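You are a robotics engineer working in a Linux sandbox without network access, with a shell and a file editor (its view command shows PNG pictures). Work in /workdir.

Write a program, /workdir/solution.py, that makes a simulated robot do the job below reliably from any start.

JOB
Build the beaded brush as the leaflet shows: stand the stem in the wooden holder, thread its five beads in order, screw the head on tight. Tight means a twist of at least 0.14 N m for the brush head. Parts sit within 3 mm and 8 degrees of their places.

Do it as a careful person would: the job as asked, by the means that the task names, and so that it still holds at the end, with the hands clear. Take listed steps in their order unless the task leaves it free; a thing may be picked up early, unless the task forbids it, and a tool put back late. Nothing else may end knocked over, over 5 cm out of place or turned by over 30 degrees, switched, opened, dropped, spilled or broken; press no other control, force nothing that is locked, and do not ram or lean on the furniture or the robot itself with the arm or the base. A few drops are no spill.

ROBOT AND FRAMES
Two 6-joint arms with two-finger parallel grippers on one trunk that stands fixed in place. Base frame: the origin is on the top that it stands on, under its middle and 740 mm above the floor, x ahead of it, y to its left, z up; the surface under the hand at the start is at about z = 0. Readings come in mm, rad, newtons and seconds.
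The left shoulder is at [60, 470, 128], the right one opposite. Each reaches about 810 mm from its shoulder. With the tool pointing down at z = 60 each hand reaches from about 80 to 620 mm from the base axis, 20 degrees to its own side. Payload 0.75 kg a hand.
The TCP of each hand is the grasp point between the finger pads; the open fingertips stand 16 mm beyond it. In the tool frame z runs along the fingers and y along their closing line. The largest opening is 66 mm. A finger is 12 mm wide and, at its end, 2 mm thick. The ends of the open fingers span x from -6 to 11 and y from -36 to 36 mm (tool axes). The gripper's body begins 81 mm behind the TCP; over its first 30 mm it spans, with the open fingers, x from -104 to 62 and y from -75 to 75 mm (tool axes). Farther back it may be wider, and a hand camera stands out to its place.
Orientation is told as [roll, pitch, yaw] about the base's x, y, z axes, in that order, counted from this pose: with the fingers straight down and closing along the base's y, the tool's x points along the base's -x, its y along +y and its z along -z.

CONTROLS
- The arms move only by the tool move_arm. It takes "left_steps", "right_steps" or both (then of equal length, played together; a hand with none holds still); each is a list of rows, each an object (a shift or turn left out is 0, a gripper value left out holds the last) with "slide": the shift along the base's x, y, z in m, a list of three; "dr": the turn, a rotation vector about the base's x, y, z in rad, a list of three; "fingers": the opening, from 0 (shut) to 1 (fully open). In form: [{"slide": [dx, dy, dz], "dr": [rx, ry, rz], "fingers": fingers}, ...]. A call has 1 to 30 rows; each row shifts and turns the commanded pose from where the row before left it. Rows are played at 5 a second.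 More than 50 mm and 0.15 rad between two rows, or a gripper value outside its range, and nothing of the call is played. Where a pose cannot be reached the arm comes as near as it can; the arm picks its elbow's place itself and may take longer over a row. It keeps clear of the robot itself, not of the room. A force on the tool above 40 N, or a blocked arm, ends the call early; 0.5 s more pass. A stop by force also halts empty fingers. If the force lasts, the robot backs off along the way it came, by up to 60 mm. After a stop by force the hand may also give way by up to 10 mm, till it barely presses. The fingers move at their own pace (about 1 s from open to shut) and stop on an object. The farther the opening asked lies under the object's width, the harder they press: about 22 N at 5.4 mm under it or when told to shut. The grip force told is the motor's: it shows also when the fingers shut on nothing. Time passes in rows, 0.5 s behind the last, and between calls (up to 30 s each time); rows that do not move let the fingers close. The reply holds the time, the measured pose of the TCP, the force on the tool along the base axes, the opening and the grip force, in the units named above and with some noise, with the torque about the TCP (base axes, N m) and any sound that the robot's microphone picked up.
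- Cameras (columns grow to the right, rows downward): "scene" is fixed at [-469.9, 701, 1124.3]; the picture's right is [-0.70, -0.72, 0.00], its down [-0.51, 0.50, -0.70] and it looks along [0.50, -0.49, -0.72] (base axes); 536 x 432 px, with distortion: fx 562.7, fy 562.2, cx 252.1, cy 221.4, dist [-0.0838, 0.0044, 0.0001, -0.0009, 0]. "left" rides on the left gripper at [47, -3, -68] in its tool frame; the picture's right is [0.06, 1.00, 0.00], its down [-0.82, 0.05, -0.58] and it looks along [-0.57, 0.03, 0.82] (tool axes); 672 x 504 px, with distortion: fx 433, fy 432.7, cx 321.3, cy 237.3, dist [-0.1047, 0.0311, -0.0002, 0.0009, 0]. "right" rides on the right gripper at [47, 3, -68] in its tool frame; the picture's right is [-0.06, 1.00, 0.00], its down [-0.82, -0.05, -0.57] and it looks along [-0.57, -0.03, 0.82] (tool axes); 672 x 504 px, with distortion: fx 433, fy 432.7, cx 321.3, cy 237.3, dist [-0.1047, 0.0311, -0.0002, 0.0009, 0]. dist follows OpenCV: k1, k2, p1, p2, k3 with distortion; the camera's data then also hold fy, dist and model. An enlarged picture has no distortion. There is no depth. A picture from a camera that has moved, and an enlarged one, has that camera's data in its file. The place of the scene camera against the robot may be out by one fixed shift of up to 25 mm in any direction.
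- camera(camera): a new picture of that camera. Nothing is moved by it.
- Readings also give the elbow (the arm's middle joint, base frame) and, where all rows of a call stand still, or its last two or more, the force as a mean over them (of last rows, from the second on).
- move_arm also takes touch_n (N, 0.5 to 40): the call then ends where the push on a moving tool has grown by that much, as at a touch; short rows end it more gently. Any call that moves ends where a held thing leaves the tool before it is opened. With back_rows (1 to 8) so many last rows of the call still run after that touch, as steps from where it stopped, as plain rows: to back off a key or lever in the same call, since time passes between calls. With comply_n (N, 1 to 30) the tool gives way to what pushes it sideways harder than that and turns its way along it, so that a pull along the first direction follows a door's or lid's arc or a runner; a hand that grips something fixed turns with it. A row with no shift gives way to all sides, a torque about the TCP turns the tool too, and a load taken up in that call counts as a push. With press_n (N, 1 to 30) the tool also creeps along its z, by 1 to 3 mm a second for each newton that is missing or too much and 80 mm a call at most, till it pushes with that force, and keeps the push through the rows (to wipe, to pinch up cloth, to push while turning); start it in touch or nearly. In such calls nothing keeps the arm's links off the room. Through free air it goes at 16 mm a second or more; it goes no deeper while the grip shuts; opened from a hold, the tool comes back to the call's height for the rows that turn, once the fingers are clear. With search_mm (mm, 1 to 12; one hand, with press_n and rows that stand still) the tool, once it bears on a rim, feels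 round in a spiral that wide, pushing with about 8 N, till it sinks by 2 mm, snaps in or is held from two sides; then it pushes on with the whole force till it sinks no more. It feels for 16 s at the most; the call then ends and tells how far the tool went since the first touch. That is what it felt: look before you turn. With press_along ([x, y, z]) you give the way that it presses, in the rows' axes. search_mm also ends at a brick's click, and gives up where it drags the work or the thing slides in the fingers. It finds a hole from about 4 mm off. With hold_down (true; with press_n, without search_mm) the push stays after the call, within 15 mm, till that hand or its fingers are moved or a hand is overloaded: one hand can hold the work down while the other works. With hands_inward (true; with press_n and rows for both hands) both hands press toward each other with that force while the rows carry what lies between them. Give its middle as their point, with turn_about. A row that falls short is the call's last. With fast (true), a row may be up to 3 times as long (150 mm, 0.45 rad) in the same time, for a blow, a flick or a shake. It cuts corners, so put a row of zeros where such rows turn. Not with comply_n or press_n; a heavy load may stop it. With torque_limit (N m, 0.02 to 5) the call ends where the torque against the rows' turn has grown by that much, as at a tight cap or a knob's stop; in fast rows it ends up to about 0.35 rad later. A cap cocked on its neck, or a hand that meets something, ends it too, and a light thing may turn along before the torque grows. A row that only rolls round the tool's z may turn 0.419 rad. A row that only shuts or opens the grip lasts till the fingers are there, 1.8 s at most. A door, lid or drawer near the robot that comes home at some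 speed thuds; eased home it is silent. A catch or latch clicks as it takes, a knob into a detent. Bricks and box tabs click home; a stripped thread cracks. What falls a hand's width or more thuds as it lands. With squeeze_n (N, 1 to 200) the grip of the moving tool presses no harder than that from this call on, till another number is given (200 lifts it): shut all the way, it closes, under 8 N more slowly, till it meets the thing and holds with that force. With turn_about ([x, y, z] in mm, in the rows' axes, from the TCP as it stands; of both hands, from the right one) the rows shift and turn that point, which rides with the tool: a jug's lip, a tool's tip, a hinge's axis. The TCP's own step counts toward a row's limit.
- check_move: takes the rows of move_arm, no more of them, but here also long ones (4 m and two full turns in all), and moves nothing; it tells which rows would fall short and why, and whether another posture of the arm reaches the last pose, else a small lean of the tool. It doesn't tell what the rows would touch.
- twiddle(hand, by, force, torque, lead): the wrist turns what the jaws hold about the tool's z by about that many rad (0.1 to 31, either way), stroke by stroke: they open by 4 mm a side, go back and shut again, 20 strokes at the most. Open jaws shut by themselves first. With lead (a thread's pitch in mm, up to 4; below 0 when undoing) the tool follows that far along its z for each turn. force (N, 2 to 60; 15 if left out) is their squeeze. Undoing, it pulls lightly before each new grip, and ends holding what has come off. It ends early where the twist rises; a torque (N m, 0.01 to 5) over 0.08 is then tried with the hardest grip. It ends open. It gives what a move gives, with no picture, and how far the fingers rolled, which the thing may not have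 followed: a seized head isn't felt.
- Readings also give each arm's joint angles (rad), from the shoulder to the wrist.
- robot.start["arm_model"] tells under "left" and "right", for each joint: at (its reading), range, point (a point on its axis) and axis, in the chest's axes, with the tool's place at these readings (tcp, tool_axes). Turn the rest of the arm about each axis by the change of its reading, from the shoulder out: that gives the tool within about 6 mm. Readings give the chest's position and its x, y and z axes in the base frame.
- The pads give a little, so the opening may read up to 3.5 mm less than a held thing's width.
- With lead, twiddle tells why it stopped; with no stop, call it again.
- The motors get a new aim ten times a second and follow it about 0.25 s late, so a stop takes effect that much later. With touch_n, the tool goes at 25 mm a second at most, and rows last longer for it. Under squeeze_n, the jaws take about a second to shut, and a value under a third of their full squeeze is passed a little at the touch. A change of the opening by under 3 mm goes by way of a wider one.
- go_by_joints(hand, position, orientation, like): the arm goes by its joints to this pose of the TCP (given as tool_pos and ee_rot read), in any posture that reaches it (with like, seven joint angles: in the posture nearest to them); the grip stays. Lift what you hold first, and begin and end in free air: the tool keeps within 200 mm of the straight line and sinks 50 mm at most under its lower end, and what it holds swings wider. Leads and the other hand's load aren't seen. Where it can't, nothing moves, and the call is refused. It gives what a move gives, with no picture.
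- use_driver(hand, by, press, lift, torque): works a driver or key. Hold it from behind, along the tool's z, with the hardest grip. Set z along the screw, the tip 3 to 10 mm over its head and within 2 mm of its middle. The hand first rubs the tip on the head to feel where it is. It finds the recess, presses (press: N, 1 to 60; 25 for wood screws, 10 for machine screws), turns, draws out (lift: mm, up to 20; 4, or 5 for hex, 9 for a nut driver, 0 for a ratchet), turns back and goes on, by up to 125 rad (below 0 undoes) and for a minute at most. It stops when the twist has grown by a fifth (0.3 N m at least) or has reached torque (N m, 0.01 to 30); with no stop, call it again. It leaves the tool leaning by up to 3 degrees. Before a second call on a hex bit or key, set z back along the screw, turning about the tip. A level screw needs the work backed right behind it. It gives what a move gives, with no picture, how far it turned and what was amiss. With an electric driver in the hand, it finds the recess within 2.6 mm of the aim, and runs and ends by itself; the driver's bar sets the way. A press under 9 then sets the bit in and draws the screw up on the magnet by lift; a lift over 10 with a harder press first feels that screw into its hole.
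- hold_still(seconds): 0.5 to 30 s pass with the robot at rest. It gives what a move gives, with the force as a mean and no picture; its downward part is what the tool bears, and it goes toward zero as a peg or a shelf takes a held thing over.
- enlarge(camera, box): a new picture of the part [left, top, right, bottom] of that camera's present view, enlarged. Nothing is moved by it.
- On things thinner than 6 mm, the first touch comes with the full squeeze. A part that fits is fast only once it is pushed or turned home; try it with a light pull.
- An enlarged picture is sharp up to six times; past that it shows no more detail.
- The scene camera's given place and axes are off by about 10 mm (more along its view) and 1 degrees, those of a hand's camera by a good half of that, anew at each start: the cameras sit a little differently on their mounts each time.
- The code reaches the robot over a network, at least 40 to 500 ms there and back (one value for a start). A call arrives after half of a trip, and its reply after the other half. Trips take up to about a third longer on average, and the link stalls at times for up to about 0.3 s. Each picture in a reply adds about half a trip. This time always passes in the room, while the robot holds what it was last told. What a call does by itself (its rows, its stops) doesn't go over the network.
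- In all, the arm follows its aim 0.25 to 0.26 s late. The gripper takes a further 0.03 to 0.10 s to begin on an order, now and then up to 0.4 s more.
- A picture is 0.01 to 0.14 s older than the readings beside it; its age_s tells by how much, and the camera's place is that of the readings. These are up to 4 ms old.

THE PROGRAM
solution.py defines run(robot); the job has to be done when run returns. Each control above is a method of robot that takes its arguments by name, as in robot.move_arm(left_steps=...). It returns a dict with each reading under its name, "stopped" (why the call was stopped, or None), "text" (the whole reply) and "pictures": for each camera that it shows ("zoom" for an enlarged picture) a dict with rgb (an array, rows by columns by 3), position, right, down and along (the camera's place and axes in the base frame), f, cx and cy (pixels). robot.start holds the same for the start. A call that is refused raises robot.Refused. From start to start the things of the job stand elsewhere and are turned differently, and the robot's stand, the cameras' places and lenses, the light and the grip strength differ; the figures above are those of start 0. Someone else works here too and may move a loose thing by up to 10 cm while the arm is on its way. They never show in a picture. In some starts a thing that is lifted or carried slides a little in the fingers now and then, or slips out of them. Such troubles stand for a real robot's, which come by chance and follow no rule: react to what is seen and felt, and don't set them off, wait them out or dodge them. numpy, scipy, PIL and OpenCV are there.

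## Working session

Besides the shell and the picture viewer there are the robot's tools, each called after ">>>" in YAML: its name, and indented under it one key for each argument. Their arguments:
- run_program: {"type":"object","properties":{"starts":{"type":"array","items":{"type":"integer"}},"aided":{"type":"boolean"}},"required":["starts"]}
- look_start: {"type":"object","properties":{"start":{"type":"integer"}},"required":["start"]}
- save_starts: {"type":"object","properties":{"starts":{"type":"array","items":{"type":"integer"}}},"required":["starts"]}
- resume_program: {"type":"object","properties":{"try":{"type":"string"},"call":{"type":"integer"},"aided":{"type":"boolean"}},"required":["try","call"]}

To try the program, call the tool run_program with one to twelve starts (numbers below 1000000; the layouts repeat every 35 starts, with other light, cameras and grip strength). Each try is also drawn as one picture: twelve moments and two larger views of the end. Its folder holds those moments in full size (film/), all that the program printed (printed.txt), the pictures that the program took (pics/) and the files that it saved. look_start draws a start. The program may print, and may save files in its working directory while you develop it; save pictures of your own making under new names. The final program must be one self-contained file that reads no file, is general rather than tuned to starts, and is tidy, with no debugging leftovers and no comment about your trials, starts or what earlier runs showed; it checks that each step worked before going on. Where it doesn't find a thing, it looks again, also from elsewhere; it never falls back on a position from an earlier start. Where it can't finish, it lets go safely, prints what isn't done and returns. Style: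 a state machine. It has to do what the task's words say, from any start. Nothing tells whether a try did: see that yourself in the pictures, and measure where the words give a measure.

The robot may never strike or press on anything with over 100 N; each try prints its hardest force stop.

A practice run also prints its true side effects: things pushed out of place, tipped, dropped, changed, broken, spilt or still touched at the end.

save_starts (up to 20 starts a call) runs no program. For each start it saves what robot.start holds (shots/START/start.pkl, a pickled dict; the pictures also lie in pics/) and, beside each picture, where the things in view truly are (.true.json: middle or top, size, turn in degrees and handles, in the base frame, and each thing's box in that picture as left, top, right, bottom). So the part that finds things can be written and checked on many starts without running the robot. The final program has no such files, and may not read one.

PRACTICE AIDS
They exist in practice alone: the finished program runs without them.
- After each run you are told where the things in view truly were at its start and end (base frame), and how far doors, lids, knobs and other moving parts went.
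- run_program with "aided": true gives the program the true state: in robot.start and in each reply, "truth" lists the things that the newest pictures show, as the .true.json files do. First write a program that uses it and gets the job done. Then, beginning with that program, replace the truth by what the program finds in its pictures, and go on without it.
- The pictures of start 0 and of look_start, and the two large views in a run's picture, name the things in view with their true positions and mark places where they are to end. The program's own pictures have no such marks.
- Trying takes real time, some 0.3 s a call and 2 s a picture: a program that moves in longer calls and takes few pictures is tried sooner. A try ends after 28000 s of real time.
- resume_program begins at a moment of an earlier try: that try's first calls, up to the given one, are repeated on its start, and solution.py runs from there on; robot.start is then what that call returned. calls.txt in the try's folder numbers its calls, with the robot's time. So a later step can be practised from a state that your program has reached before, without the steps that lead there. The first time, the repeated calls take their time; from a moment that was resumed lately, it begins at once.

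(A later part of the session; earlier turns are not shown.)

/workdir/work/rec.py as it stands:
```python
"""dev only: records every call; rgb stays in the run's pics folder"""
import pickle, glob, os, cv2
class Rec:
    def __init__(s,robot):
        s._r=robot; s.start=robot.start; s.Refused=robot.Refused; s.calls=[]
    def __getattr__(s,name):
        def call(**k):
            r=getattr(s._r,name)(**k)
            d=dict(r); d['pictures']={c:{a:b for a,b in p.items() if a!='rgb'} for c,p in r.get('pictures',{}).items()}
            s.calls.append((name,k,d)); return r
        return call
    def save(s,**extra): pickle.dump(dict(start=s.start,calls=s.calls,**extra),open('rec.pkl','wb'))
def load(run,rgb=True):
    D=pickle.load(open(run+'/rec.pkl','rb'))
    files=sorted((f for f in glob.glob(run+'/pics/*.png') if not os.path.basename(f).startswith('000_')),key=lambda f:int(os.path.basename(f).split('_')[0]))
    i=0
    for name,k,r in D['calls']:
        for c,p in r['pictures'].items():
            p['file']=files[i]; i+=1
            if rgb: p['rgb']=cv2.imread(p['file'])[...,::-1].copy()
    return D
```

```bash
cd /workdir; cat src/g_plan.py src/h_arm.py
```

```text
# --------------------------------------------------------------------------
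# Planning
# --------------------------------------------------------------------------

JOINT_RANGES = np.array([(-2.9, 2.9), (-1.7, 1.15), (0.5, 3.0), (-2.4, 2.4), (0.22, 2.12), (-2.95, 2.95)])
FLIP = Pose(about(0, np.pi), np.zeros(3))


def balls_in(solid, size=27.0):
    """Balls (x, y, z, radius) that cover a box."""
    low, high = solid.corners.min(0), solid.corners.max(0)
    counts = np.ceil((high - low) / size).astype(int)
    cell = (high - low) / counts
    return [(*(low + (np.array(index) + 0.5) * cell), norm(cell) / 2) for index in np.ndindex(*counts)]


def hand_balls(opening):
    """Balls that cover the gripper; those of the fingers shrink to points at their ends."""
    finger = balls_in(KNUCKLE)
    for back in (0, 4, 9, 15, 22, 30, 40, 50, 61):
        section = FINGER.corners[:4] + back / 61 * (FINGER.corners[4:] - FINGER.corners[:4])
        finger += [(*point, 0.07 * back) for point in (*section, *loop(section).mean(1))]
    finger = np.array(finger) + [0, opening / 2, 0, 0]
    return np.vstack([finger, finger * [1, -1, 1, 1], *map(balls_in, HOUSING)])


def load_balls(name, hold):
    """Balls that cover a held part."""
    shape = SHAPES[name]
    balls = [(z, shape.radius + 2) for z in np.linspace(shape.low + 6, shape.high - 6, 5)]
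    balls += [(z, 5) for z in np.arange(22, STEM_TIP, 7) if name == "stem"]
    return np.array([(*hold.place([0, 0, z]), radius) for z, radius in balls])


class Room:
    """The free space that an arm has among some solids, with its fingers at an opening and with a load."""

    MARGIN = 12.0

    def __init__(self, arm, solids, opening, load=np.zeros((0, 4))):
        self.arm, self.solids = arm, solids
        self.balls = np.vstack([hand_balls(opening), load])

    def gaps(self, q):
        """For joint angles q[n, 6]: the gaps to the table and to each solid, up to 30 mm."""
        errors = self.arm.rig.errors
        R, p, wrist, elbow = forward(self.arm.hand, np.array(q) + errors[:6])
        forearm = elbow[:, None] + np.linspace(0, 1, 9)[:, None] * (wrist - elbow)[:, None]
        points = np.concatenate([self.balls[:, :3] @ R.transpose(0, 2, 1) + p[:, None], forearm], 1) + errors[6:9]
        radii = np.r_[self.balls[:, 3], np.full(9, 48.0)]
        gaps = np.full((len(points), 1 + len(self.solids)), 30.0)
        gaps[:, 0] = (points[..., 2] - radii).min(1).clip(max=30)
        low, high = (points - radii[:, None]).min(1) - 30, (points + radii[:, None]).max(1) + 30
        for i, solid in enumerate(self.solids, 1):
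            near = np.all((low < solid.corners.max(0)) & (high > solid.corners.min(0)), 1)
            if near.any():
                distances = np.maximum(solid.distance(points[near].reshape(-1, 3)).reshape(near.sum(), -1),
                                       norm(points[near] - solid.middle, axis=2) - solid.size)
                gaps[near, i] = (distances - radii).min(1).clip(max=30)
        return gaps

    def joints(self, pose):
        """The joint angles for a pose, or None if they are out of range."""
        q = self.arm.rig.joints(pose)
        return q if q is not None and np.all((q > JOINT_RANGES[:, 0]) & (q < JOINT_RANGES[:, 1])) else None

    def cost(self, poses, least=0.8):
        """How awkward it is to go through some poses; infinite if that can't be done."""
        q = [self.joints(pose) for pose in poses]
        if any(each is None for each in q) or abs(np.diff(q, axis=0)).max(initial=0) > 1.2:
            return np.inf
        q, gaps = np.array(q), self.gaps(q).min(0)
        if gaps.min() < least:
            return np.inf
        strain = (0.4 * q[:, 3] ** 2 + 0.05 * q[:, 5] ** 2 + 3 * ramp(q[:, 2], 1.1, 0.5) ** 2
                  + 3 * ramp(q[:, 4], 0.6, 0.22) ** 2 + 2 * ramp(q[:, 2], 2.6, 3.0) ** 2)
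        return strain.max() + 8 * np.exp(-gaps[1:] / 4).sum()

    def route(self, goal):
        """Joint angles that lead from where the arm is to a pose without touching anything, or None."""
        ends = [self.arm.q, self.joints(goal)]
        if ends[1] is None:
            return None
        places, tight = forward(self.arm.hand, ends)[1], self.gaps(ends).min(1)
        nodes = ends + [q for end in ends for q in self.lifts(end) if q is not None]
        nodes += [q for end in (0, 1) for q in self.lifts(np.r_[ends[end][:3], ends[1 - end][3:]]) if q is not None]
        p = forward(self.arm.hand, nodes)[1]
        lengths = 40 + norm(p[:, None] - p, axis=2) + 60 * norm(np.array(nodes)[:, None] - nodes, axis=2)

        @cache
        def free(a, b):
            q = np.linspace(nodes[a], nodes[b], int(lengths[a, b] / 10) + 2)
            away = norm(forward(self.arm.hand, q)[1][:, None] - places, axis=2)
            return np.all(self.gaps(q).min(1) >= (tight - 0.5 + 0.1 * away).min(1).clip(max=self.MARGIN))

        while True:
            before = shortest_path(np.where(np.isinf(lengths), 0, lengths), indices=0, return_predecessors=True)[1]
            if before[1] < 0:
                return None
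            path = [1]
            while path[0]:
                path.insert(0, before[path[0]])
            blocked = next((step for step in zip(path, path[1:]) if not free(*step)), None)
            if not blocked:
                return [nodes[i] for i in path[1:]]
            lengths[blocked] = np.inf

    def lifts(self, q):
        """Postures above one: straight up, back along the fingers and towards the shoulder."""
        tool = self.arm.rig.tool(q)
        inward = unit((SHOULDER[self.arm.hand] - tool.p) * [1, 1, 0])
        shifts = [40 * UP, -50 * tool.axis, 100 * UP, 70 * UP + 80 * inward, 160 * UP + 40 * inward,
                  (250 - tool.p[2]) * UP + 120 * inward]
        return [self.joints(tool.moved(shift)) for shift in shifts]


def outlooks(world, arm, name):
    """Three tool poses from which the camera sees a thing well, from different sides; and their cost."""
    point, room = world.poses[name].p, Room(arm, world.solids(), 66)
    blockers, mount, options = world.blockers([name]), arm.rig.mount(), []
    skin = world.poses[name].place(SHAPES[name].solid.corners)
    for yaw in np.arange(0, 2 * np.pi, np.pi / 12):
        for pitch, distance, extra in ((0.15, 0, 0), (0.4, 0, 0.5), (-0.15, 10, 1), (0.15, 50, 1.5), (0.5, 70, 2)):
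            R = hand_axes(yaw, pitch)
            tool = Pose(R, point - R @ mount.axis * (50 + 1.5 * SHAPES[name].high + distance))
            cost = room.cost([tool], least=8) + extra
            if cost < np.inf:
                hidden = np.any([solid.hides((tool @ mount).p, skin) for solid in blockers], 0)
                options.append((cost + 8 * hidden.mean(), yaw, tool))
    chosen = []
    for _ in range(3 if options else 0):
        chosen.append(min(options, key=lambda option: option[0] + sum(
            6 * ramp(abs(wrap(option[1] - other[1])), 0.8, 0.0) for other in chosen)))
    chosen.sort(key=lambda option: wrap(option[1] - chosen[0][1]) if chosen else 0)
    return [tool for _, _, tool in chosen], sum(cost for cost, _, _ in chosen) if chosen else np.inf


class Seat:
    """Where a part belongs: its lower end goes in at mouth, and down from there by depth."""

    def __init__(self, name, holder):
        self.name, self.holder = name, holder
        foot = SHAPES["holder"].high - SOCKET_DEPTH - SHAPES["stem"].low
        if name == "stem":
            self.mouth, self.depth = holder.p + SHAPES["holder"].high * UP, SOCKET_DEPTH
            self.spins = np.arctan2(holder.R[1, 0], holder.R[0, 0]) + np.arange(6) * np.pi / 3
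        else:
            below = sum(SHAPES[other].high - SHAPES[other].low for other in ORDER[1:ORDER.index(name)])
            self.mouth, self.bare = holder.p + (foot + STEM_TIP) * UP, STEM_TIP - SHAPES["stem"].high - below
            self.depth = HEAD_DEPTH if name == "head" else self.bare
            self.spins = np.arange(24) * np.pi / 12

    def part(self, spin, height):
        """The part's pose with its lower end at some height over the mouth."""
        return Pose(about(2, spin), self.mouth + (height - SHAPES[self.name].low) * UP)

    def tool(self, hold, spin, height):
        return self.part(spin, height) @ hold.inverse()

    def outlooks(self, hold, spin):
        """Two tool poses from which the camera sees the mouth past the held part."""
        tool = self.tool(hold, spin, 22)
        ahead = unit(np.cross(tool.R[:, 1], UP))
        return [tool.moved(side * 24 * np.cross(UP, ahead) - 18 * ahead) for side in (1, -1)]

    def best_spin(self, arm, solids, hold, opening):
        """The least cost of fitting the part as it is held, and the turn about the upright for that."""
        room, costs = Room(arm, solids, opening), []
        for spin in self.spins:
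            seated = self.tool(hold, spin, -self.depth)
            costs.append(room.cost([*self.outlooks(hold, spin), self.tool(hold, spin, 12),
                                    self.tool(hold, spin, -self.depth / 2), seated, *backed_off(seated)], least=2))
        return min(costs), self.spins[np.argmin(costs)]


def backed_off(tool):
    """The poses on the way back from a grip, along the fingers."""
    return [tool.moved(-distance * tool.axis) for distance in (10, 25, 55)]


class Grip:
    """A way to take a part: the arm, the tool's pose, the fingers' opening and the part's pose in the hand."""

    def __init__(self, arm, tool, opening, part):
        self.arm, self.tool, self.opening = arm, tool, opening
        self.hold = tool.inverse() @ part


def grip_poses(name, pose):
    """Tool poses that grip a part where it lies, each with the fingers' slant to its axis and a cost."""
    shape = SHAPES[name]
    point = {"stem": 9.0, "head": 5.0}.get(name, 0.0)
    slants = (0.5, 0.7, 0.9) if name == "stem" else (0.4, 0.6, 0.25, 0.8, 0.0)
    slants += (1.0, 1.2, 1.4, 1.6, 1.85, 2.1)
    spins = np.arange(24) * np.pi / 12
    if shape.period:
        spins = np.arange(0, 2 * np.pi - 0.01, np.pi / 6 if pose.axis[2] < 0.5 else shape.period) + np.pi / 6
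    for part in (pose, pose @ FLIP) if "bead" in name else (pose,):
        for rank, slant in enumerate(slants):
            for spin in spins:
                R = part.R @ hand_axes(spin, slant)
                tool = Pose(R, part.place([0, 0, point]) - R @ PAD)
                if tool.axis[2] < -0.55 and abs(R[2, 1]) < 0.45:
                    yield part, tool, slant, 0.5 * rank + 6 * abs(R[2, 1])


def grips(world, arms, name, fitted):
    """The ways to take a part, best first, each with whether it can then be fitted straight away."""
    pose, shape = world.poses[name], SHAPES[name]
    seat, others, options = Seat(name, world.poses["holder"]), world.solids([name]), []
    around_seat = world.solids([name, *fitted])
    for arm in arms:
        fitting = {}
        rooms = {2 * shape.radius + spare: Room(arm, others, 2 * shape.radius + spare) for spare in (18, 8)}
        for part, tool, slant, cost in grip_poses(name, pose):
            for narrow, (opening, room) in enumerate(rooms.items()):
                tips = np.vstack([(tool @ side).place(FINGER.corners[:4]) for side in finger_places(opening)])
                rise = max(shape.lowest(pose) + 1.3 - tips[:, 2].min(), 0)
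                grip = Grip(arm, tool.moved(rise * UP), opening, part)
                total = cost + narrow + room.cost([grip.tool, *backed_off(grip.tool), grip.tool.moved(35 * UP)])
                if rise < 4.5 and total < np.inf:
                    if slant not in fitting:
                        fitting[slant] = seat.best_spin(arm, around_seat, grip.hold, opening)[0]
                    options.append((total + min(fitting[slant], 30), grip, fitting[slant] < np.inf))
    return [option[1:] for option in sorted(options, key=lambda option: option[0])]


def free_spot(world, grip, name, rested):
    """A tool pose that sets a held part down on a free spot near the holder, resting as it did; or None."""
    others, room = world.solids([name]), Room(grip.arm, world.solids([name]), grip.opening)
    spots = [250, 0, 5] + grid((180, 20), (320, 20), (0, 1))
    clear = np.min([solid.distance(spots) for solid in others], 0)
    merit = clear.clip(max=75 + 50 * (name == "stem")) - 0.1 * norm(spots - world.poses["holder"].p, axis=1)
    for spot in spots[np.argsort(-merit)[:60]]:
        place = np.r_[spot[:2], rested.p[2] - SHAPES[name].lowest(rested)]
        tools = [Pose(about(2, yaw) @ rested.R, place) @ grip.hold.inverse() for yaw in np.arange(12) * np.pi / 6]
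        costs = [room.cost([tool.moved(UP), tool.moved(35 * UP), *backed_off(tool)], least=0.5) for tool in tools]
        if min(costs) < 6:
            return tools[np.argmin(costs)]
    return None


def roll_range(room, place):
    """The widest span of yaws (first, last; clockwise) through which the upright hand can roll at a place."""
    hand = room.arm.hand
    q = room.arm.rig.joints(Pose(hand_axes(0), place))
    if q is None:
        return None
    middle = SIDE[hand] * q[5]
    spans, span = [], []
    for yaw in middle + np.linspace(2.8, -2.8, 29):
        tool = Pose(hand_axes(yaw), place)
        span = span + [yaw] if room.cost([tool, tool.moved(SCREW_HOVER * UP)], least=6) < np.inf else []
        spans.append(span)
    span = max(spans, key=len)
    return (span[0], span[-1]) if len(span) > 4 else None
# --------------------------------------------------------------------------
# Arms
# --------------------------------------------------------------------------

class Arm:
    """One arm with its gripper and camera. Poses are true ones, in the base frame.

    q: the joint readings. aim: the joint angles that the motors were last told.
    slack: how far the aim is thought to lead each joint against its friction.
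    """

    BACKLASH = np.array([1.0, 8.0, 8.0, 1.0, 2.0, 1.0]) * 1e-3

    def __init__(self, robot, hand):
        self.robot, self.hand = robot, hand
        self.rig = Rig(hand, robot.start)
        self.read(robot.start)
        self.aim, self.slack = inverse(hand, Pose(FINGERS_DOWN, robot.start[hand + "_tool_pos"])), np.zeros(6)

    def read(self, reply):
        axes = Rotation.from_euler("xyz", reply[self.hand + "_ee_rot"]).as_matrix() @ FINGERS_DOWN
        self.q = inverse(self.hand, Pose(axes, reply[self.hand + "_tool_pos"]))
        self.opening = reply[self.hand + "_gripper_width"]
        self.force = np.array(reply[self.hand + "_force"])
        self.twist = np.dot(reply[self.hand + "_ft_torque"], axes[:, 2])

    @property
    def tool(self):
        return self.rig.tool(self.q)

    @property
    def holds(self):
        """Whether the shut fingers have one of the parts between them."""
        return 9 < self.opening < 33

    def rows(self, aims):
        R, p = forward(self.hand, np.vstack([self.aim, aims]))[:2]
        turns = turn_vector(R[1:] @ R[:-1].transpose(0, 2, 1))
        return [{"slide": (s / 1000).tolist(), "dr": t.tolist()} for s, t in zip(np.diff(p, axis=0), turns)]

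    def send(self, rows, **options):
        """Play rows; False if the robot stopped them, which sets its aim to where it is."""
        reply = self.robot.move_arm(**{self.hand + "_steps": rows}, **options)
        self.read(reply)
        if reply["stopped"]:
            self.aim, self.slack = self.q, np.zeros(6)
        return not reply["stopped"]

    def play(self, aims, **options):
        for first in range(0, len(aims), 30):
            if not self.send(self.rows(aims[first:first + 30]), **options):
                return False
            self.aim = aims[first:first + 30][-1]
        return True

    def follow(self, corners, pace=35.0, **options):
        """Go through these joint angles, at pace mm a row at most."""
        before, lead = self.q, self.aim - self.q - self.slack
        aims = [self.aim]
        for corner in corners:
            R, p = forward(self.hand, np.linspace(aims[-1], corner + lead, 9))[:2]
            turns = norm(turn_vector(R[1:] @ R[:-1].transpose(0, 2, 1)), axis=1)
            count = 8 * max(norm(np.diff(p, axis=0), axis=1).max() / pace, turns.max() / 0.13)
            aims += list(np.linspace(aims[-1], corner + lead, int(count) + 2)[1:])
        if not self.play(aims[1:], **options):
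            return False
        moved = self.q - before
        led = (abs(moved) > 0.002) & (moved * (aims[-1] - aims[-2]) > 0)
        self.slack = np.clip(np.where(led, np.sign(moved), corners[-1] - self.q), -self.BACKLASH, self.BACKLASH)
        return True

    def line(self, goal, pace=20.0, **options):
        """Go straight to a pose. Joints that turn round are first led through their backlash."""
        start = self.tool
        swing = turn_vector(goal.R @ start.R.T)
        count = int(max(norm(goal.p - start.p) / pace, norm(swing) / 0.12)) + 1
        q, slack, corners = self.q, self.slack, []
        for share in np.arange(1, count + 1) / count:
            nxt = self.rig.joints(Pose(turn(share * swing) @ start.R, start.p + share * (goal.p - start.p)))
            if nxt is None:
                return False
            slack = np.clip(slack + 3 * (nxt - q), -self.BACKLASH, self.BACKLASH)
            q = nxt
            corners.append(q + slack)
        return self.follow(corners, **options)

    def settle(self, goal, tolerance=0.4, tries=6):
        """Go to a pose and correct what the soft joints leave over."""
        for _ in range(tries):
            if not self.line(goal):
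                return False
            if norm(self.tool.p - goal.p) < tolerance and norm(turn_vector(goal.R @ self.tool.R.T)) < 0.008:
                break
        return True

    def can_follow(self, corners):
        """Whether the robot itself finds the way through these joint angles in reach."""
        ends = [self.aim, *corners]
        aims = np.vstack([np.linspace(a, b, 30 // len(corners) + 1)[1:] for a, b in zip(ends, ends[1:])])
        return "fall short" not in self.robot.check_move(**{self.hand + "_steps": self.rows(aims)})["text"]

    def lower(self, goal, entry):
        """Lower the tool plumb to a pose, with most care round the height entry. False at a touch."""
        pushes, waits = [], 0
        for _ in range(60):
            off = self.tool.p - goal.p
            if off[2] < 0.4:
                return True
            above, step = self.tool.p[2] - entry, 2.0
            if above < -9 and off[2] > 10:
                step = 7.0
            elif 0.5 < above < 3.5 and norm(off[:2]) > 0.7 and waits < 4:
                step, waits = 0.0, waits + 1
            if not self.line(goal.moved(max(off[2] - step, 0) * UP)):
                break
            if len(pushes) > 1 and self.force[2] > np.median(pushes) + 6:
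                break
            pushes.append(self.force[2])
        return False

    def roll(self, angle, step=0.13, **options):
        """Turn the last joint alone, clockwise as seen along the fingers."""
        turns = np.linspace(0, SIDE[self.hand] * angle, int(abs(angle) / step) + 2)[1:]
        return self.play(self.aim + turns[:, None] * np.eye(6)[5], **options)

    def fingers(self, opening):
        self.send([{"fingers": float(np.clip(opening / 66.0, 0, 1))}, {}])

    def look(self):
        return View(self.rig, self.robot.camera(camera=self.hand)["pictures"][self.hand], self.opening)

    def zoom(self, point, width):
        """An enlarged picture round a point that shows about width mm across."""
        lens = self.rig.lens
        local = (self.tool @ self.rig.mount()).local(point)
        xy = local[:2] / max(local[2], 1.0)
        middle = [lens["cx"], lens["cy"]] + lens["f"] * xy * (1 + lens["dist"][0] * min(xy @ xy, 1.0))
        full = np.array(lens["rgb"].shape[1::-1])
        size = np.clip(lens["f"] * width / max(local[2], 1.0) / full[0], 1 / 6, 1) * full
        corner = np.clip(middle - size / 2, 0, full - size)
        box = [int(n) for n in np.r_[corner, corner + size]]
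        return View(self.rig, self.robot.enlarge(camera=self.hand, box=box)["pictures"]["zoom"], self.opening)
```

```bash
cd /workdir; cat src/i_job.py; cat work/dev.py work/S.py work/hyst.py work/build.py
```

```text
# --------------------------------------------------------------------------
# The job
# --------------------------------------------------------------------------

# Tool poses (x, y, z, yaw, pitch) of the right arm; the left arm's are their mirror images.
PARKED = (220, -470, 290, 0.0, 0.0)
SURVEY = [(170, -430, 270, 0.25, -0.1), (130, -350, 290, 0.7, 0.05), (120, -380, 270, 1.75, -0.1),
          (260, -330, 280, 2.4, 0.0), (290, -180, 290, 2.6, 0.05), (200, -170, 300, 1.5, -0.3),
          (130, -130, 270, 0.1, 0.25), (250, -250, 280, 1.1, 0.3)]


class Setback(Exception):
    """A step did not work."""


def station(arm, x, y, z, yaw, pitch):
    return Pose(hand_axes(SIDE[arm.hand] * yaw, pitch), [x, SIDE[arm.hand] * y, z])


class Job:
    """A state machine: each state is a method that returns the next one."""

    def __init__(self, robot):
        self.robot, self.world = robot, World()
        self.arms = [Arm(robot, hand) for hand in HANDS]
        self.fitted = []
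        self.tries = Counter()
        self.grip = self.seat = self.spin = self.rested = None
        self.direct = self.carrying = self.tight = False
        self.turned = 0.0

    def run(self):
        state = self.begin
        while state:
            try:
                state = state()
            except (Setback, self.robot.Refused) as setback:
                print(f"{self.part}: {setback}")
                if state == self.finish:
                    break
                state = self.recover if self.again("setback", 12) else self.finish
        missing = [f"the {name} is not fitted" for name in ORDER if name not in self.fitted]
        missing += ["the head is not tight"] * (not self.tight)
        print("Not done: " + ", ".join(missing) + "." if missing else "The brush is built.")

    @property
    def part(self):
        return ORDER[min(len(self.fitted), len(ORDER) - 1)]

    def again(self, what, most):
        """Count a try with the present part; False once there have been too many."""
        self.tries[self.part, what] += 1
        return self.tries[self.part, what] <= most

    # Moves

    def room(self, without=()):
        if self.carrying:
            return Room(self.arm, self.world.solids([self.part, *without]), self.arm.opening,
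                        load_balls(self.part, self.grip.hold))
        return Room(self.arm, self.world.solids(without), self.arm.opening)

    def must(self, done):
        """Check that a move came to its end, and that a carried part is still there."""
        if self.carrying and not self.arm.holds:
            raise Setback("it left the fingers")
        if not done:
            raise Setback("the arm was stopped")

    def travel(self, goal):
        """Take the arm to a pose by a free way."""
        route = self.room().route(goal)
        if not route or not self.arm.can_follow(route):
            raise Setback("no free way")
        for corner in route:
            self.must(self.arm.follow([corner]))

    def use(self, arm):
        """Go on with an arm; the other one is parked first."""
        if arm is not self.arm:
            self.park()
            self.arm = arm

    def park(self):
        self.travel(station(self.arm, *PARKED))

    def views_from(self, poses, point, width):
        """Enlarged pictures of a point from some poses, which lie near the hand."""
        views = []
        for pose in poses:
            self.must(self.arm.line(pose))
            views.append(self.arm.zoom(point, width))
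        return views

    def examine(self, name):
        """Look at a thing from three sides and note its pose; False if it is not there."""
        for _ in range(3):
            expected = self.world.poses[name].p
            arm, (poses, cost) = min(((arm, outlooks(self.world, arm, name)) for arm in self.arms),
                                     key=lambda option: option[1][1] + 0.01 * norm(SHOULDER[option[0].hand] - expected))
            if not poses:
                raise Setback(f"no hand can look at the {name}")
            self.use(arm)
            arm.fingers(66)
            views = []
            for pose in poses:
                self.travel(pose)
                views.append(arm.look())
            rough = self.world.locate(name, views)
            if not rough:
                return False
            pose, share = study(name, views, rough, self.world.blockers([name]))
            self.world.put(name, pose)
            if norm(pose.p - expected) < 20:
                return share > 0.3
        return False

    def sight_load(self):
        """Measure how the part lies in the fingers."""
        grip, size = self.grip, SHAPES[self.part].high
        view = self.arm.zoom((self.arm.tool @ grip.hold).p, 30 + 2.5 * size)
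        hold, share = find_load(self.part, [view.place(Pose(np.eye(3), np.zeros(3)))], grip.hold)
        if share > 0.3:
            grip.hold = hold

    # States

    def begin(self):
        """Rise and park, then calibrate both arms by a first survey."""
        for self.arm in self.arms:
            x, y, _ = self.arm.tool.p
            self.must(self.arm.line(Pose(self.arm.tool.R, [min(x, 280), y, PARKED[2]]), pace=35))
            self.must(self.arm.follow([self.arm.rig.joints(station(self.arm, *PARKED))]))
        views = []
        for self.arm in self.arms:
            own = []
            for pose in SURVEY:
                self.must(self.arm.follow([self.arm.rig.joints(station(self.arm, *pose))]))
                own.append(self.arm.look())
            self.must(self.arm.follow([self.arm.rig.joints(station(self.arm, *PARKED))]))
            self.arm.rig.balance(own)
            find_fingertips(own)
            views += [view.place() for view in own]
        adjust([arm.rig for arm in self.arms], first_marks(views))
        self.world.take_stock([view.place() for view in views], self.fitted)
        return self.find_holder

    def survey(self):
        """Look over the whole table again."""
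        views = []
        for arm in sorted(self.arms, key=lambda arm: arm is not self.arm):
            self.use(arm)
            arm.fingers(66)
            for pose in SURVEY[::-1]:
                self.travel(station(arm, *pose))
                views.append(arm.look())
        self.world.take_stock(views, self.fitted)
        return self.inspect if self.seat else self.find_holder

    def search(self):
        print(f"{self.part}: looking for it again")
        return self.survey if self.again("search", 5) else self.finish

    def find_holder(self):
        if "holder" in self.world.poses and self.examine("holder"):
            self.seat = Seat(self.part, self.world.poses["holder"])
            return self.inspect
        self.world.poses.pop("holder", None)
        return self.search

    def inspect(self):
        """Find how the next part lies."""
        if self.part not in self.world.poses or not self.examine(self.part):
            return self.search
        return self.plan

    def plan(self):
        """Choose an arm and a grip, and go there."""
        for self.grip, self.direct in grips(self.world, self.arms, self.part, self.fitted)[:40:3]:
            arm = self.grip.arm
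            self.use(arm)
            room, hover = Room(arm, self.world.solids(), self.grip.opening), backed_off(self.grip.tool)[-1]
            route = room.route(hover)
            if route and arm.can_follow([*route, room.joints(self.grip.tool)]):
                arm.fingers(self.grip.opening)
                self.travel(hover)
                return self.approach
        raise Setback("no grip is free")

    def approach(self):
        """Measure the part on the way in, and go round it."""
        grip, name = self.grip, self.part
        expected = self.world.poses[name]
        views = self.views_from(backed_off(grip.tool)[:0:-1], expected.p, 45 + 3 * SHAPES[name].high)
        pose, share = sharpen(name, views, grip.tool @ grip.hold, self.world.blockers([name]), 6)
        if share < 0.3:
            self.must(self.arm.line(backed_off(grip.tool)[-1]))
            return self.inspect if self.again("approach", 4) else self.search
        goal = grip.tool.moved(pose.p - expected.p)
        self.must(self.arm.line(backed_off(goal)[0], pace=8))
        self.must(self.arm.line(goal.moved(-3 * goal.axis), pace=4))
        self.must(self.arm.settle(goal, 0.9, 4))
        self.rested = pose
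        return self.grasp

    def grasp(self):
        """Shut the fingers on the part and lift it."""
        arm, grip = self.arm, self.grip
        grip.hold = arm.tool.inverse() @ self.rested
        grip.hold.p[1] = 0
        arm.fingers(0)
        if not arm.holds:
            raise Setback("the fingers missed it")
        self.carrying = True
        self.must(arm.line(arm.tool.moved(15 * UP), pace=5))
        self.must(arm.line(arm.tool.moved(20 * UP), pace=10))
        self.sight_load()
        return self.carry if self.direct else self.set_down

    def carry(self):
        """Bring the part to its seat."""
        self.seat = Seat(self.part, self.world.poses["holder"])
        cost, self.spin = self.seat.best_spin(self.arm, self.world.solids([self.part, *self.fitted]),
                                              self.grip.hold, self.grip.opening)
        if cost == np.inf:
            return self.set_down
        self.travel(self.seat.outlooks(self.grip.hold, self.spin)[0])
        self.sight_load()
        return self.align

    def align(self):
        """Measure the socket or the rod's tip, in the posture in which the part will go in."""
        seat = self.seat
        poses = seat.outlooks(self.grip.hold, self.spin)
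        if self.part == "stem":
            views = self.views_from(poses, seat.mouth, 110)
            held = [solid.at(self.arm.tool @ self.grip.hold) for solid in BODIES["stem"]]
            holder, share = sharpen("holder", views, seat.holder, held, 6)
            mouth = holder.place([0, 0, SHAPES["holder"].high])
            self.spin += wrap(np.arctan2(holder.R[1, 0], holder.R[0, 0]) - self.spin, np.pi / 3)
        else:
            mouth, share = find_tip(self.views_from(poses, seat.mouth - 4 * UP, 55), seat.mouth, seat.bare)
        if share < 0.3:
            raise Setback("its seat can't be made out")
        seat.mouth = mouth
        return self.insert

    def insert(self):
        """Lower the part into the socket or onto the rod, as far as it goes."""
        arm, seat = self.arm, self.seat
        self.must(arm.line(seat.tool(self.grip.hold, self.spin, 17), pace=10))
        self.sight_load()
        hold = self.grip.hold
        self.must(arm.settle(seat.tool(hold, self.spin, 9), 0.8, 3))
        entry = seat.tool(hold, self.spin, 0).p[2]
        end = 1.0 if "bead" in self.part else -4.0
        arm.lower(seat.tool(hold, self.spin, end - seat.depth), entry)
        self.must(True)
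        if entry - arm.tool.p[2] > min(seat.depth - 2.7, 11):
            return self.release
        self.must(arm.line(seat.tool(hold, self.spin, 22), pace=8))
        print(f"{self.part}: it did not go in")
        return self.carry if self.again("insert", 3) else self.set_down

    def release(self):
        """Let go, back off, and see that the part sits where it belongs."""
        arm, seat, name = self.arm, self.seat, self.part
        arm.fingers(self.grip.opening)
        self.carrying = False
        self.world.poses[name] = Seat(name, seat.holder).part(self.spin, -seat.depth)
        expected = seat.part(self.spin, -seat.depth)
        views = self.views_from(backed_off(arm.tool)[1:], expected.p, 45 + 3 * SHAPES[name].high)
        pose, share = sharpen(name, views, expected, [], 4)
        if share < 0.3 or norm(pose.p - expected.p) > 4:
            print(f"{name}: it is not seen on its seat")
            return self.search
        self.fitted.append(name)
        return self.reach_head if name == "head" else self.inspect

    def set_down(self):
        """Put the part on a free spot, to take it anew from there."""
        arm, name = self.arm, self.part
        goal = free_spot(self.world, self.grip, name, self.rested)
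        if not goal or not self.again("set down", 4):
            return self.finish
        self.travel(goal.moved(35 * UP))
        self.must(arm.line(goal.moved(10 * UP), pace=10))
        arm.lower(goal, goal.p[2] + 20)
        self.world.put(name, arm.tool @ self.grip.hold)
        arm.fingers(self.grip.opening)
        self.carrying = False
        self.must(arm.line(backed_off(arm.tool)[-1]))
        return self.inspect

    def reach_head(self):
        """Bring an upright hand round the head."""
        place = self.world.poses["head"].p + 17.5 * UP
        spans = [(roll_range(Room(arm, self.world.solids(["head"]), 44), place), arm) for arm in self.arms]
        spans = [(span, arm) for span, arm in spans if span]
        if not spans:
            raise Setback("no hand can turn it")
        self.span, arm = min(spans, key=lambda option: norm(SHOULDER[option[1].hand] - place))
        self.use(arm)
        arm.fingers(50)
        self.axis = Pose(hand_axes(np.mean(self.span)), place)
        back = -unit(np.cross(UP, self.axis.R[:, 1]))
        poses = [self.axis.moved(SCREW_HOVER * UP + 35 * back), self.axis.moved(5 * UP + 30 * back)]
        self.travel(poses[0])
        views = self.views_from(poses, self.world.poses["head"].p, 120)
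        head, share = sharpen("head", views, self.world.poses["head"], [], 6)
        if share < 0.3:
            raise Setback("it can't be made out on the rod")
        self.axis.p = head.place([0, 0, 17.5])
        self.must(arm.line(self.axis, pace=8))
        return self.stroke

    def stroke(self):
        """Take a new grip and turn the head till the wrist is at its end or the twist rises."""
        arm = self.arm
        arm.fingers(44)
        start = Pose(hand_axes(self.span[0]), self.axis.p)
        self.must(arm.roll(SIDE[arm.hand] * (arm.rig.joints(start)[5] - arm.q[5])))
        self.must(arm.settle(start, 0.8, 4))
        arm.fingers(0)
        if not arm.holds:
            raise Setback("it is not between the fingers")
        self.left = self.span[0] - self.span[1]
        before = arm.q[5]
        free = arm.roll(self.left, 0.1, torque_limit=0.08)
        self.left -= abs(arm.q[5] - before)
        self.turned += abs(arm.q[5] - before)
        if not free:
            return self.tighten
        if self.turned > 16 * np.pi:
            raise Setback("its thread does not take")
        return self.stroke

    def tighten(self):
        """Turn on in small steps till the twist is well over what counts as tight."""
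        arm = self.arm
        for _ in range(int(min(self.left, 1.2) / 0.03)):
            arm.roll(0.03)
            if -arm.twist > TIGHT + 0.15:
                self.tight = True
                return self.finish
        return self.stroke if self.again("tighten", 8) else self.finish

    def recover(self):
        """After a setback: go on with a part that is still held, else let go, rise and look again."""
        arm = self.arm
        arm.fingers(0 if self.carrying else max(arm.opening, 40))
        self.carrying = self.carrying and arm.holds
        if self.carrying:
            return self.carry if self.again("carry", 3) else self.set_down
        arm.line(arm.tool.moved(-30 * arm.tool.axis), pace=10)
        return self.reach_head if "head" in self.fitted else self.search

    def finish(self):
        """Let go and take the hand clear."""
        self.arm.fingers(50)
        self.carrying = False
        self.arm.line(self.arm.tool.moved(-SCREW_HOVER * self.arm.tool.axis), pace=10)
        self.park()


def run(robot):
    Job(robot).run()
# ---- dev wrapper ----
import sys,time as _time,traceback; sys.path.insert(0,'/workdir/work')
from rec import Rec
np.set_printoptions(suppress=True,precision=1,linewidth=200)
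_TN={'head':'brush head','stem':'brush stem'}
_LOG=[]; _print=print
def _log(*a): _LOG.append(' '.join(str(x) for x in a))
def print(*a): _log('PRINT',*a); _print(*a)
def _truth(robot,name):
    for n,k,r in robot.calls[::-1]:
        if r['pictures']:
            for t in r.get('truth',[]):
                if t['name']==_TN.get(name,name): return '%s tilt %s yaw %s'%(t['centre'],t.get('tilt'),t.get('yaw'))
            return '-'
def _spy(fname,fmt):
    f=globals()[fname]
    def g(*a,**k):
        r=f(*a,**k); _log('   ',fname,fmt(r,*a)); return r
    globals()[fname]=g
_tilt=lambda p:np.degrees(np.arccos(np.clip(p.axis[2],-1,1)))
_spy('study',lambda r,n,v,rough,b:'%s %s tilt %.0f yaw %.0f share %.2f'%(n,r[0].p,_tilt(r[0]),np.degrees(np.arctan2(r[0].R[1,0],r[0].R[0,0])),r[1]))
_spy('sharpen',lambda r,n,v,p,*a:'%s d%s tilt %.0f share %.2f'%(n,r[0].p-p.p,_tilt(r[0]),r[1]))
_spy('find_load',lambda r,n,v,h:'d%s turn %s share %.2f'%(r[0].p-h.p,np.degrees(turn_vector(r[0].R@h.R.T)),r[1]))
_spy('find_tip',lambda r,v,p,s:'d%s share %.2f'%(r[0]-p,r[1]))
def _state(name):
    f=getattr(Job,name)
    def g(self):
        _log('%s [%s %s] call %d t %.0f'%(name.upper(),self.part,self.arm.hand,len(self.robot.calls),_time.process_time()))
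        part=self.part
        try: return f(self)
        finally:
            if name in('inspect','approach','insert','release','stroke','tighten','set_down','reach_head'): _log('    truth',_truth(self.robot,part),'open %.1f twist %.2f turned %.1f'%(self.arm.opening,self.arm.twist,self.turned))
    setattr(Job,name,g)
for _n in 'begin survey search find_holder inspect plan approach grasp carry align insert release set_down reach_head stroke tighten recover finish'.split(): _state(_n)
_lower=Arm.lower
def _l(self,goal,entry):
    tr=[]; line=self.line
    def spy(*a,**k):
        r=line(*a,**k); d=self.tool.p-goal.p; tr.append('%.0f:%.1f/%.0f'%(self.tool.p[2]-entry,norm(d[:2]),self.force[2])); return r
    self.line=spy
    try: r=_lower(self,goal,entry)
    finally: del self.line
    _log('    lower',r,' '.join(tr)); return r
Arm.lower=_l
def run(robot):
    robot=Rec(robot)
    try: Job(robot).run()
    except Exception: _log(traceback.format_exc()); _print(traceback.format_exc()[-600:])
    finally: robot.save(); open('log.txt','w').write('\n'.join(_LOG)+'\n')
import sys; sys.path.insert(0,'/workdir/work')
import build
open('/workdir/work/_sol.py','w').write(build.source())
from _sol import *
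import pickle,glob,os,time
from rec import load
from sheet import sheet
np.set_printoptions(suppress=True,linewidth=200,precision=2)
def truth(r): return {t['name']+('' if 'board' not in t['name'] else str(int(t['size'][0]))):t for t in r['truth']}
def alltruth(D):
    T=truth(D['start'])
    for n,k,r in D['calls']:
        if 'truth' in r:
            for a,b in truth(r).items(): T.setdefault(a,b)
    return T
def survey_views(D,n=8):
    rigs={h:Rig(h,D['start']) for h in HANDS}; views=[]
    for h in HANDS:
        V=[View(rigs[h],r['pictures'][h],D['start'][h+'_gripper_width']) for nm,k,r in D['calls'] if h in r['pictures']][:n]
        rigs[h].balance(V); views+=V
    return rigs,views
def bgr(v,gain=140): return np.ascontiguousarray(np.clip(v.rgb*v.rig.gains*[.87,1,1.13]*gain,0,255).astype(np.uint8)[...,::-1])
def cal15(rig):
    rig.errors=np.r_[np.radians([-0.3,-0.05,0.18,0.95,-0.54,-0.24]),-0.8,-1.6,0.7,np.radians([-0.59,-0.36,0.2])]
    rig.fingertips=Pose(rig.mount().R,rig.told_mount.p+[5.7,10.7,1.1]).local(FINGERTIPS)
def closeups():
    L=pickle.load(open('/workdir/runs/008_start15/log.pkl','rb')); rig=Rig('right',L['start']); cal15(rig)
    V=[View(rig,e['pic'],66.) for e in [e for e in L['log'] if 'pic' in e][:28]]; rig.balance(V[::2])
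    return rig,V,truth(L['start'])
def dots(im,v,P,col=(0,0,255),r=1):
    for u in v.project(np.atleast_2d(P)):
        if abs(u).max()<2000: cv2.circle(im,(int(round(u[0]*16)),int(round(u[1]*16))),int(r*16),col,-1,cv2.LINE_AA,4)
    return im
def overlay(v,shape,pose,im=None,col=(0,0,255),r=1,**k):
    return dots(bgr(v) if im is None else im,v,shown_edges(v,shape,pose,**k)[0],col,r)
def crop(im,v,p,mm,size=300):
    u=v.project(np.array(p,float)); k=size/(mm*v.scale(np.array(p,float))); M=np.array([[k,0,size/2-k*u[0]],[0,k,size/2-k*u[1]]]); return cv2.warpAffine(im,M,(size,size),flags=cv2.INTER_CUBIC)
SURVEYS={int(r.split('start')[1]):r for r in glob.glob('/workdir/runs/01[178]_*')}
TN={'head':'brush head','stem':'brush stem'}
def fulltruth(n,D):
    T=alltruth(D)
    for f in glob.glob('/workdir/shots/%d/pics/*.true.json'%n):
        import json
        j=json.load(open(f)); j=j if isinstance(j,list) else j.get('things',[])
        for a,b in truth({'truth':j}).items(): T.setdefault(a,b)
    return T
def calibrated(n):
    D=load(SURVEYS[n]); rigs,views=survey_views(D); T=alltruth(D); f='/workdir/work/cache/cal%d.pkl'%n
    if not os.path.exists(f):
        for h in HANDS: find_fingertips([v for v in views if v.rig is rigs[h]])
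        for v in views: v.place()
        P=adjust(list(rigs.values()),first_marks(views))
        off=np.median([P[k]-T[k]['centre'] for k in P if k in T],0)*[1,1,0]
        pickle.dump(({h:(r.errors,r.fingertips) for h,r in rigs.items()},off,P),open(f,'wb'))
    c,off,P=pickle.load(open(f,'rb'))
    for h in HANDS: rigs[h].errors,rigs[h].fingertips=c[h]
    for v in views: v.place()
    return rigs,views,T,off,P
from S import *
def trace(run,hand):
    D=load(run,False); st=D['start']; C=Pose(FINGERS_DOWN,st[hand+'_tool_pos']); out=[]
    def meas(r): return Pose(Rotation.from_euler('xyz',r[hand+'_ee_rot']).as_matrix()@FINGERS_DOWN,r[hand+'_tool_pos'])
    for i,(n,k,r) in enumerate(D['calls']):
        if n!='move_arm' or hand+'_steps' not in k: continue
        path=[]
        for row in k[hand+'_steps']:
            C=Pose(turn(row.get('dr',[0,0,0]))@C.R,C.p+1000*np.array(row.get('slide',[0,0,0]))); path.append(inverse(hand,C))
        m=meas(r); q=inverse(hand,m)
        J=jacobian(hand,q); tau=J[:3].T@np.array(r[hand+'_force'])/1000+J[3:].T@np.array(r[hand+'_ft_torque'])
        out.append((i,path[-1],q,tau,bool(r['stopped']),r[hand+'_gripper_width'],r['time_s']))
        if r['stopped']: C=m
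    return out
if __name__=='__main__':
    np.set_printoptions(precision=1,formatter={'float':lambda x:'%6.1f'%x})
    o=trace(sys.argv[1],sys.argv[2]); a,b=int(sys.argv[3]),int(sys.argv[4])
    for p,e in zip(o,o[1:]):
        if a<=e[0]<=b: print(e[0],'dA',(e[1]-p[1]).clip(-.099,.099)[[0,1,2,4]]*1e3,'dq',(e[2]-p[2]).clip(-.099,.099)[[0,1,2,4]]*1e3,'A-q',(e[1]-e[2])*1e3,'tau',e[3][[0,1,2,4]]*[1,1,1,10])
import glob,sys
def source(upto='z'):
    return '\n\n'.join(open(f).read().strip('\n')+'\n' for f in sorted(glob.glob('/workdir/src/[a-y]_*.py')) if f.split('/')[-1][0]<=upto)
if __name__=='__main__':
    s=source()
    if len(sys.argv)>1: s+='\n\n'+open(sys.argv[1]).read()
    open('/workdir/solution.py','w').write(s)
```

```bash
cd /workdir/work; export OMP_NUM_THREADS=1 OPENBLAS_NUM_THREADS=1; cat ../runs/019_start15/log.txt | cut -c1-260 | head -90; cat rec.py
```

```text
BEGIN [stem right] call 0 t 0
FIND_HOLDER [stem left] call 38 t 6
    study holder [225.9 -51.7  12.3] tilt 0 yaw 90 share 0.41
INSPECT [stem right] call 50 t 7
    study stem [ 120.6 -199.8   23.6] tilt 0 yaw 28 share 0.41
    truth [123.0, -197.0, 68.0] tilt 0 yaw -93.0 open 66.1 twist -0.03 turned 0.0
PLAN [stem right] call 63 t 7
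APPROACH [stem right] call 69 t 8
    sharpen stem d[-1.2 -0.   0.4] tilt 1 share 0.28
    truth [123.0, -197.0, 68.0] tilt 0 yaw -93.0 open 39.1 twist -0.02 turned 0.0
INSPECT [stem right] call 74 t 8
    study stem [ 120.9 -199.8   23.5] tilt 0 yaw 27 share 0.40
    truth [123.0, -197.0, 68.0] tilt 0 yaw -93.0 open 66.1 twist -0.08 turned 0.0
PLAN [stem right] call 84 t 8
APPROACH [stem right] call 88 t 9
    sharpen stem d[-1.4  0.   0.8] tilt 0 share 0.33
    truth [123.0, -197.0, 68.0] tilt 0 yaw -93.0 open 39.1 twist 0.02 turned 0.0
GRASP [stem right] call 98 t 9
    find_load d[-1.1 -0.2  1.5] turn [ 0.2 -1.6 -0.1] share 0.56
CARRY [stem right] call 102 t 9
    find_load d[ 0.1 -0.   0.2] turn [-0.1  0.3  0. ] share 0.52
ALIGN [stem right] call 106 t 9
    sharpen holder d[ 0.3  0.  -0.1] tilt 0 share 0.44
INSERT [stem right] call 110 t 9
    find_load d[ 0.  0. -0.] turn [-0.1 -0.   0. ] share 0.54
    lower False 9:0.6/-1 9:0.5/2 9:0.6/1 9:0.7/1 9:0.8/1 8:0.7/3 6:0.5/0 3:1.1/4 3:0.2/-1 1:0.3/4 -1:0.6/4 -3:0.2/5 -4:0.5/5 -7:0.2/4 -10:0.2/4 -12:0.6/6 -14:0.5/7 -14:0.5/4 -14:0.4/6 -14:0.6/17
    truth [230.0, -51.0, 94.0] tilt 3 yaw 31.0 open 16.7 twist 0.01 turned 0.0
RELEASE [stem right] call 135 t 9
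    sharpen stem d[ 0.1 -0.1 -0.4] tilt 0 share 0.38
    truth [230.0, -50.0, 72.0] tilt 0 yaw 31.0 open 38.8 twist 0.02 turned 0.0
INSPECT [teal bead right] call 140 t 9
    study teal bead [104.4  90.1   7.8] tilt 0 yaw 151 share 0.39
    truth [108.0, 89.0, 9.0] tilt 0 yaw 38.0 open 66.1 twist 0.01 turned 0.0
PLAN [teal bead left] call 152 t 10
APPROACH [teal bead right] call 159 t 11
    sharpen teal bead d[ 0.  -3.3  0.1] tilt 0 share 0.42
    truth [108.0, 89.0, 9.0] tilt 0 yaw 38.0 open 38.8 twist -0.12 turned 0.0
GRASP [teal bead right] call 168 t 11
    find_load d[ 0.8 -0.  -1.2] turn [ 0.4 -0.3 -0.5] share 0.63
CARRY [teal bead right] call 172 t 11
    find_load d[ 0.1  0.  -0.1] turn [ 0.   0.1 -0.5] share 0.62
ALIGN [teal bead right] call 175 t 11
    find_tip d[ 0.1 -0.6 -0. ] share 0.63
INSERT [teal bead right] call 179 t 12
    find_load d[-0. -0.  0.] turn [-0.3  0.  -0.6] share 0.59
    lower True 1:1.3/2 1:2.0/-0 1:1.2/-1 3:0.5/-4 2:0.4/3 2:0.1/2 1:0.8/4 -1:0.6/4 -4:0.3/4 -5:0.5/4 -7:1.4/2 -10:1.0/4 -18:0.6/5 -23:0.9/5 -30:0.7/6 -37:0.6/6 -43:1.2/5 -51:1.5/5 -58:1.3/5 -65:0.8/5 -72:0.6/6 -79:0.7/6 -82:0.7/4 -85:0.7/5 -87:0.1/5 -86:1.5/0 
    truth [231.0, -52.0, 159.0] tilt 1 yaw -9.0 open 19.4 twist 0.02 turned 0.0
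RELEASE [teal bead right] call 212 t 12
    sharpen teal bead d[-0.1  0.5 -0.8] tilt 0 share 0.51
    truth [230.0, -50.0, 55.0] tilt 0 yaw -10.0 open 39.5 twist -0.03 turned 0.0
INSPECT [white bead right] call 217 t 12
    study white bead [310.4   2.2   5.7] tilt 0 yaw 86 share 0.45
    truth [314.0, 1.0, 7.0] tilt 0 yaw 8.0 open 66.1 twist 0.03 turned 0.0
PLAN [white bead left] call 229 t 13
APPROACH [white bead left] call 233 t 14
    sharpen white bead d[-0.3  1.6  0.1] tilt 1 share 0.62
    truth [314.0, 1.0, 7.0] tilt 0 yaw 8.0 open 39.9 twist -0.01 turned 0.0
GRASP [white bead left] call 243 t 14
    find_load d[-1.6  0.1  1. ] turn [-0.1 -1.3 -0.1] share 0.59
CARRY [white bead left] call 247 t 14
    find_load d[ 0.2  0.  -0.2] turn [-0.2 -0.3  0. ] share 0.62
ALIGN [white bead left] call 250 t 14
    find_tip d[0.8 5.3 0.9] share 0.59
INSERT [white bead left] call 254 t 14
    find_load d[0. 0. 0.] turn [-0.   0.1 -0.2] share 0.61
    lower True 6:0.9/4 5:0.4/5 3:0.7/3 2:0.1/-1 0:0.5/5 -3:0.3/5 -5:0.8/2 -5:0.9/2 -6:0.8/2 -8:1.1/5 -10:0.9/6 -16:1.2/6 -23:0.3/6 -30:0.4/5 -37:0.5/4 -44:0.7/5 -52:0.9/6 -58:0.6/4 -65:1.1/4 -67:0.8/4 -69:0.6/5
    truth [227.0, -52.0, 171.0] tilt 1 yaw 0.0 open 20.5 twist 0.11 turned 0.0
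RELEASE [white bead left] call 280 t 14
    sharpen white bead d[ 0.  -0.4 -0.5] tilt 0 share 0.60
    truth [230.0, -50.0, 71.0] tilt 0 yaw -1.0 open 40.3 twist 0.03 turned 0.0
INSPECT [pink bead left] call 285 t 14
    study pink bead [96.7 -9.7 10. ] tilt 0 yaw -5 share 0.39
    truth [100.0, -8.0, 10.0] tilt 0 yaw 68.0 open 66.1 twist 0.01 turned 0.0
PLAN [pink bead right] call 298 t 17
APPROACH [pink bead left] call 306 t 17
    sharpen pink bead d[1.2 3.6 0.9] tilt 0 share 0.42
    truth [100.0, -8.0, 10.0] tilt 0 yaw 68.0 open 40.3 twist 0.05 turned 0.0
GRASP [pink bead left] call 313 t 17
    find_load d[0.3 0.1 0.3] turn [ 0.5 -0.7  0.1] share 0.63
CARRY [pink bead left] call 317 t 18
    find_load d[ 0. -0.  0.] turn [-0.   0.1 -0. ] share 0.60
ALIGN [pink bead left] call 321 t 18
    find_tip d[1.  5.5 0.4] share 0.60
INSERT [pink bead left] call 325 t 18
    find_load d[0. 0. 0.] turn [-0.  0.  0.] share 0.58
    lower True -1:2.0/4 -2:1.8/3 -6:1.5/2 -6:0.5/1 -6:0.8/0 -5:0.3/5 -8:1.2/1 -8:1.2/1 -7:0.9/1 -8:0.2/-2 -8:0.2/0 -10:0.2/3 -21:1.5/5 -27:0.6/5 -34:0.4/4 -41:0.9/5 -47:0.4/5 -51:1.3/5 -53:0.6/-2 -57:1.4/4
    truth [228.0, -51.0, 163.0] tilt 1 yaw 120.0 open 21.3 twist -0.00 turned 0.0
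RELEASE [pink bead left] call 350 t 18
    sharpen pink bead d[-0.5  0.1  0.2] tilt 1 share 0.54
    truth [230.0, -50.0, 87.0] tilt 0 yaw 120.0 open 41.4 twist -0.07 turned 0.0
"""dev only: records every call; rgb stays in the run's pics folder"""
import pickle, glob, os, cv2
class Rec:
    def __init__(s,robot):
        s._r=robot; s.start=robot.start; s.Refused=robot.Refused; s.calls=[]
    def __getattr__(s,name):
        def call(**k):
            r=getattr(s._r,name)(**k)
            d=dict(r); d['pictures']={c:{a:b for a,b in p.items() if a!='rgb'} for c,p in r.get('pictures',{}).items()}
            s.calls.append((name,k,d)); return r
        return call
    def save(s,**extra): pickle.dump(dict(start=s.start,calls=s.calls,**extra),open('rec.pkl','wb'))
def load(run,rgb=True):
    D=pickle.load(open(run+'/rec.pkl','rb'))
    files=sorted((f for f in glob.glob(run+'/pics/*.png') if not os.path.basename(f).startswith('000_')),key=lambda f:int(os.path.basename(f).split('_')[0]))
    i=0
    for name,k,r in D['calls']:
        for c,p in r['pictures'].items():
            p['file']=files[i]; i+=1
            if rgb: p['rgb']=cv2.imread(p['file'])[...,::-1].copy()
    return D
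```

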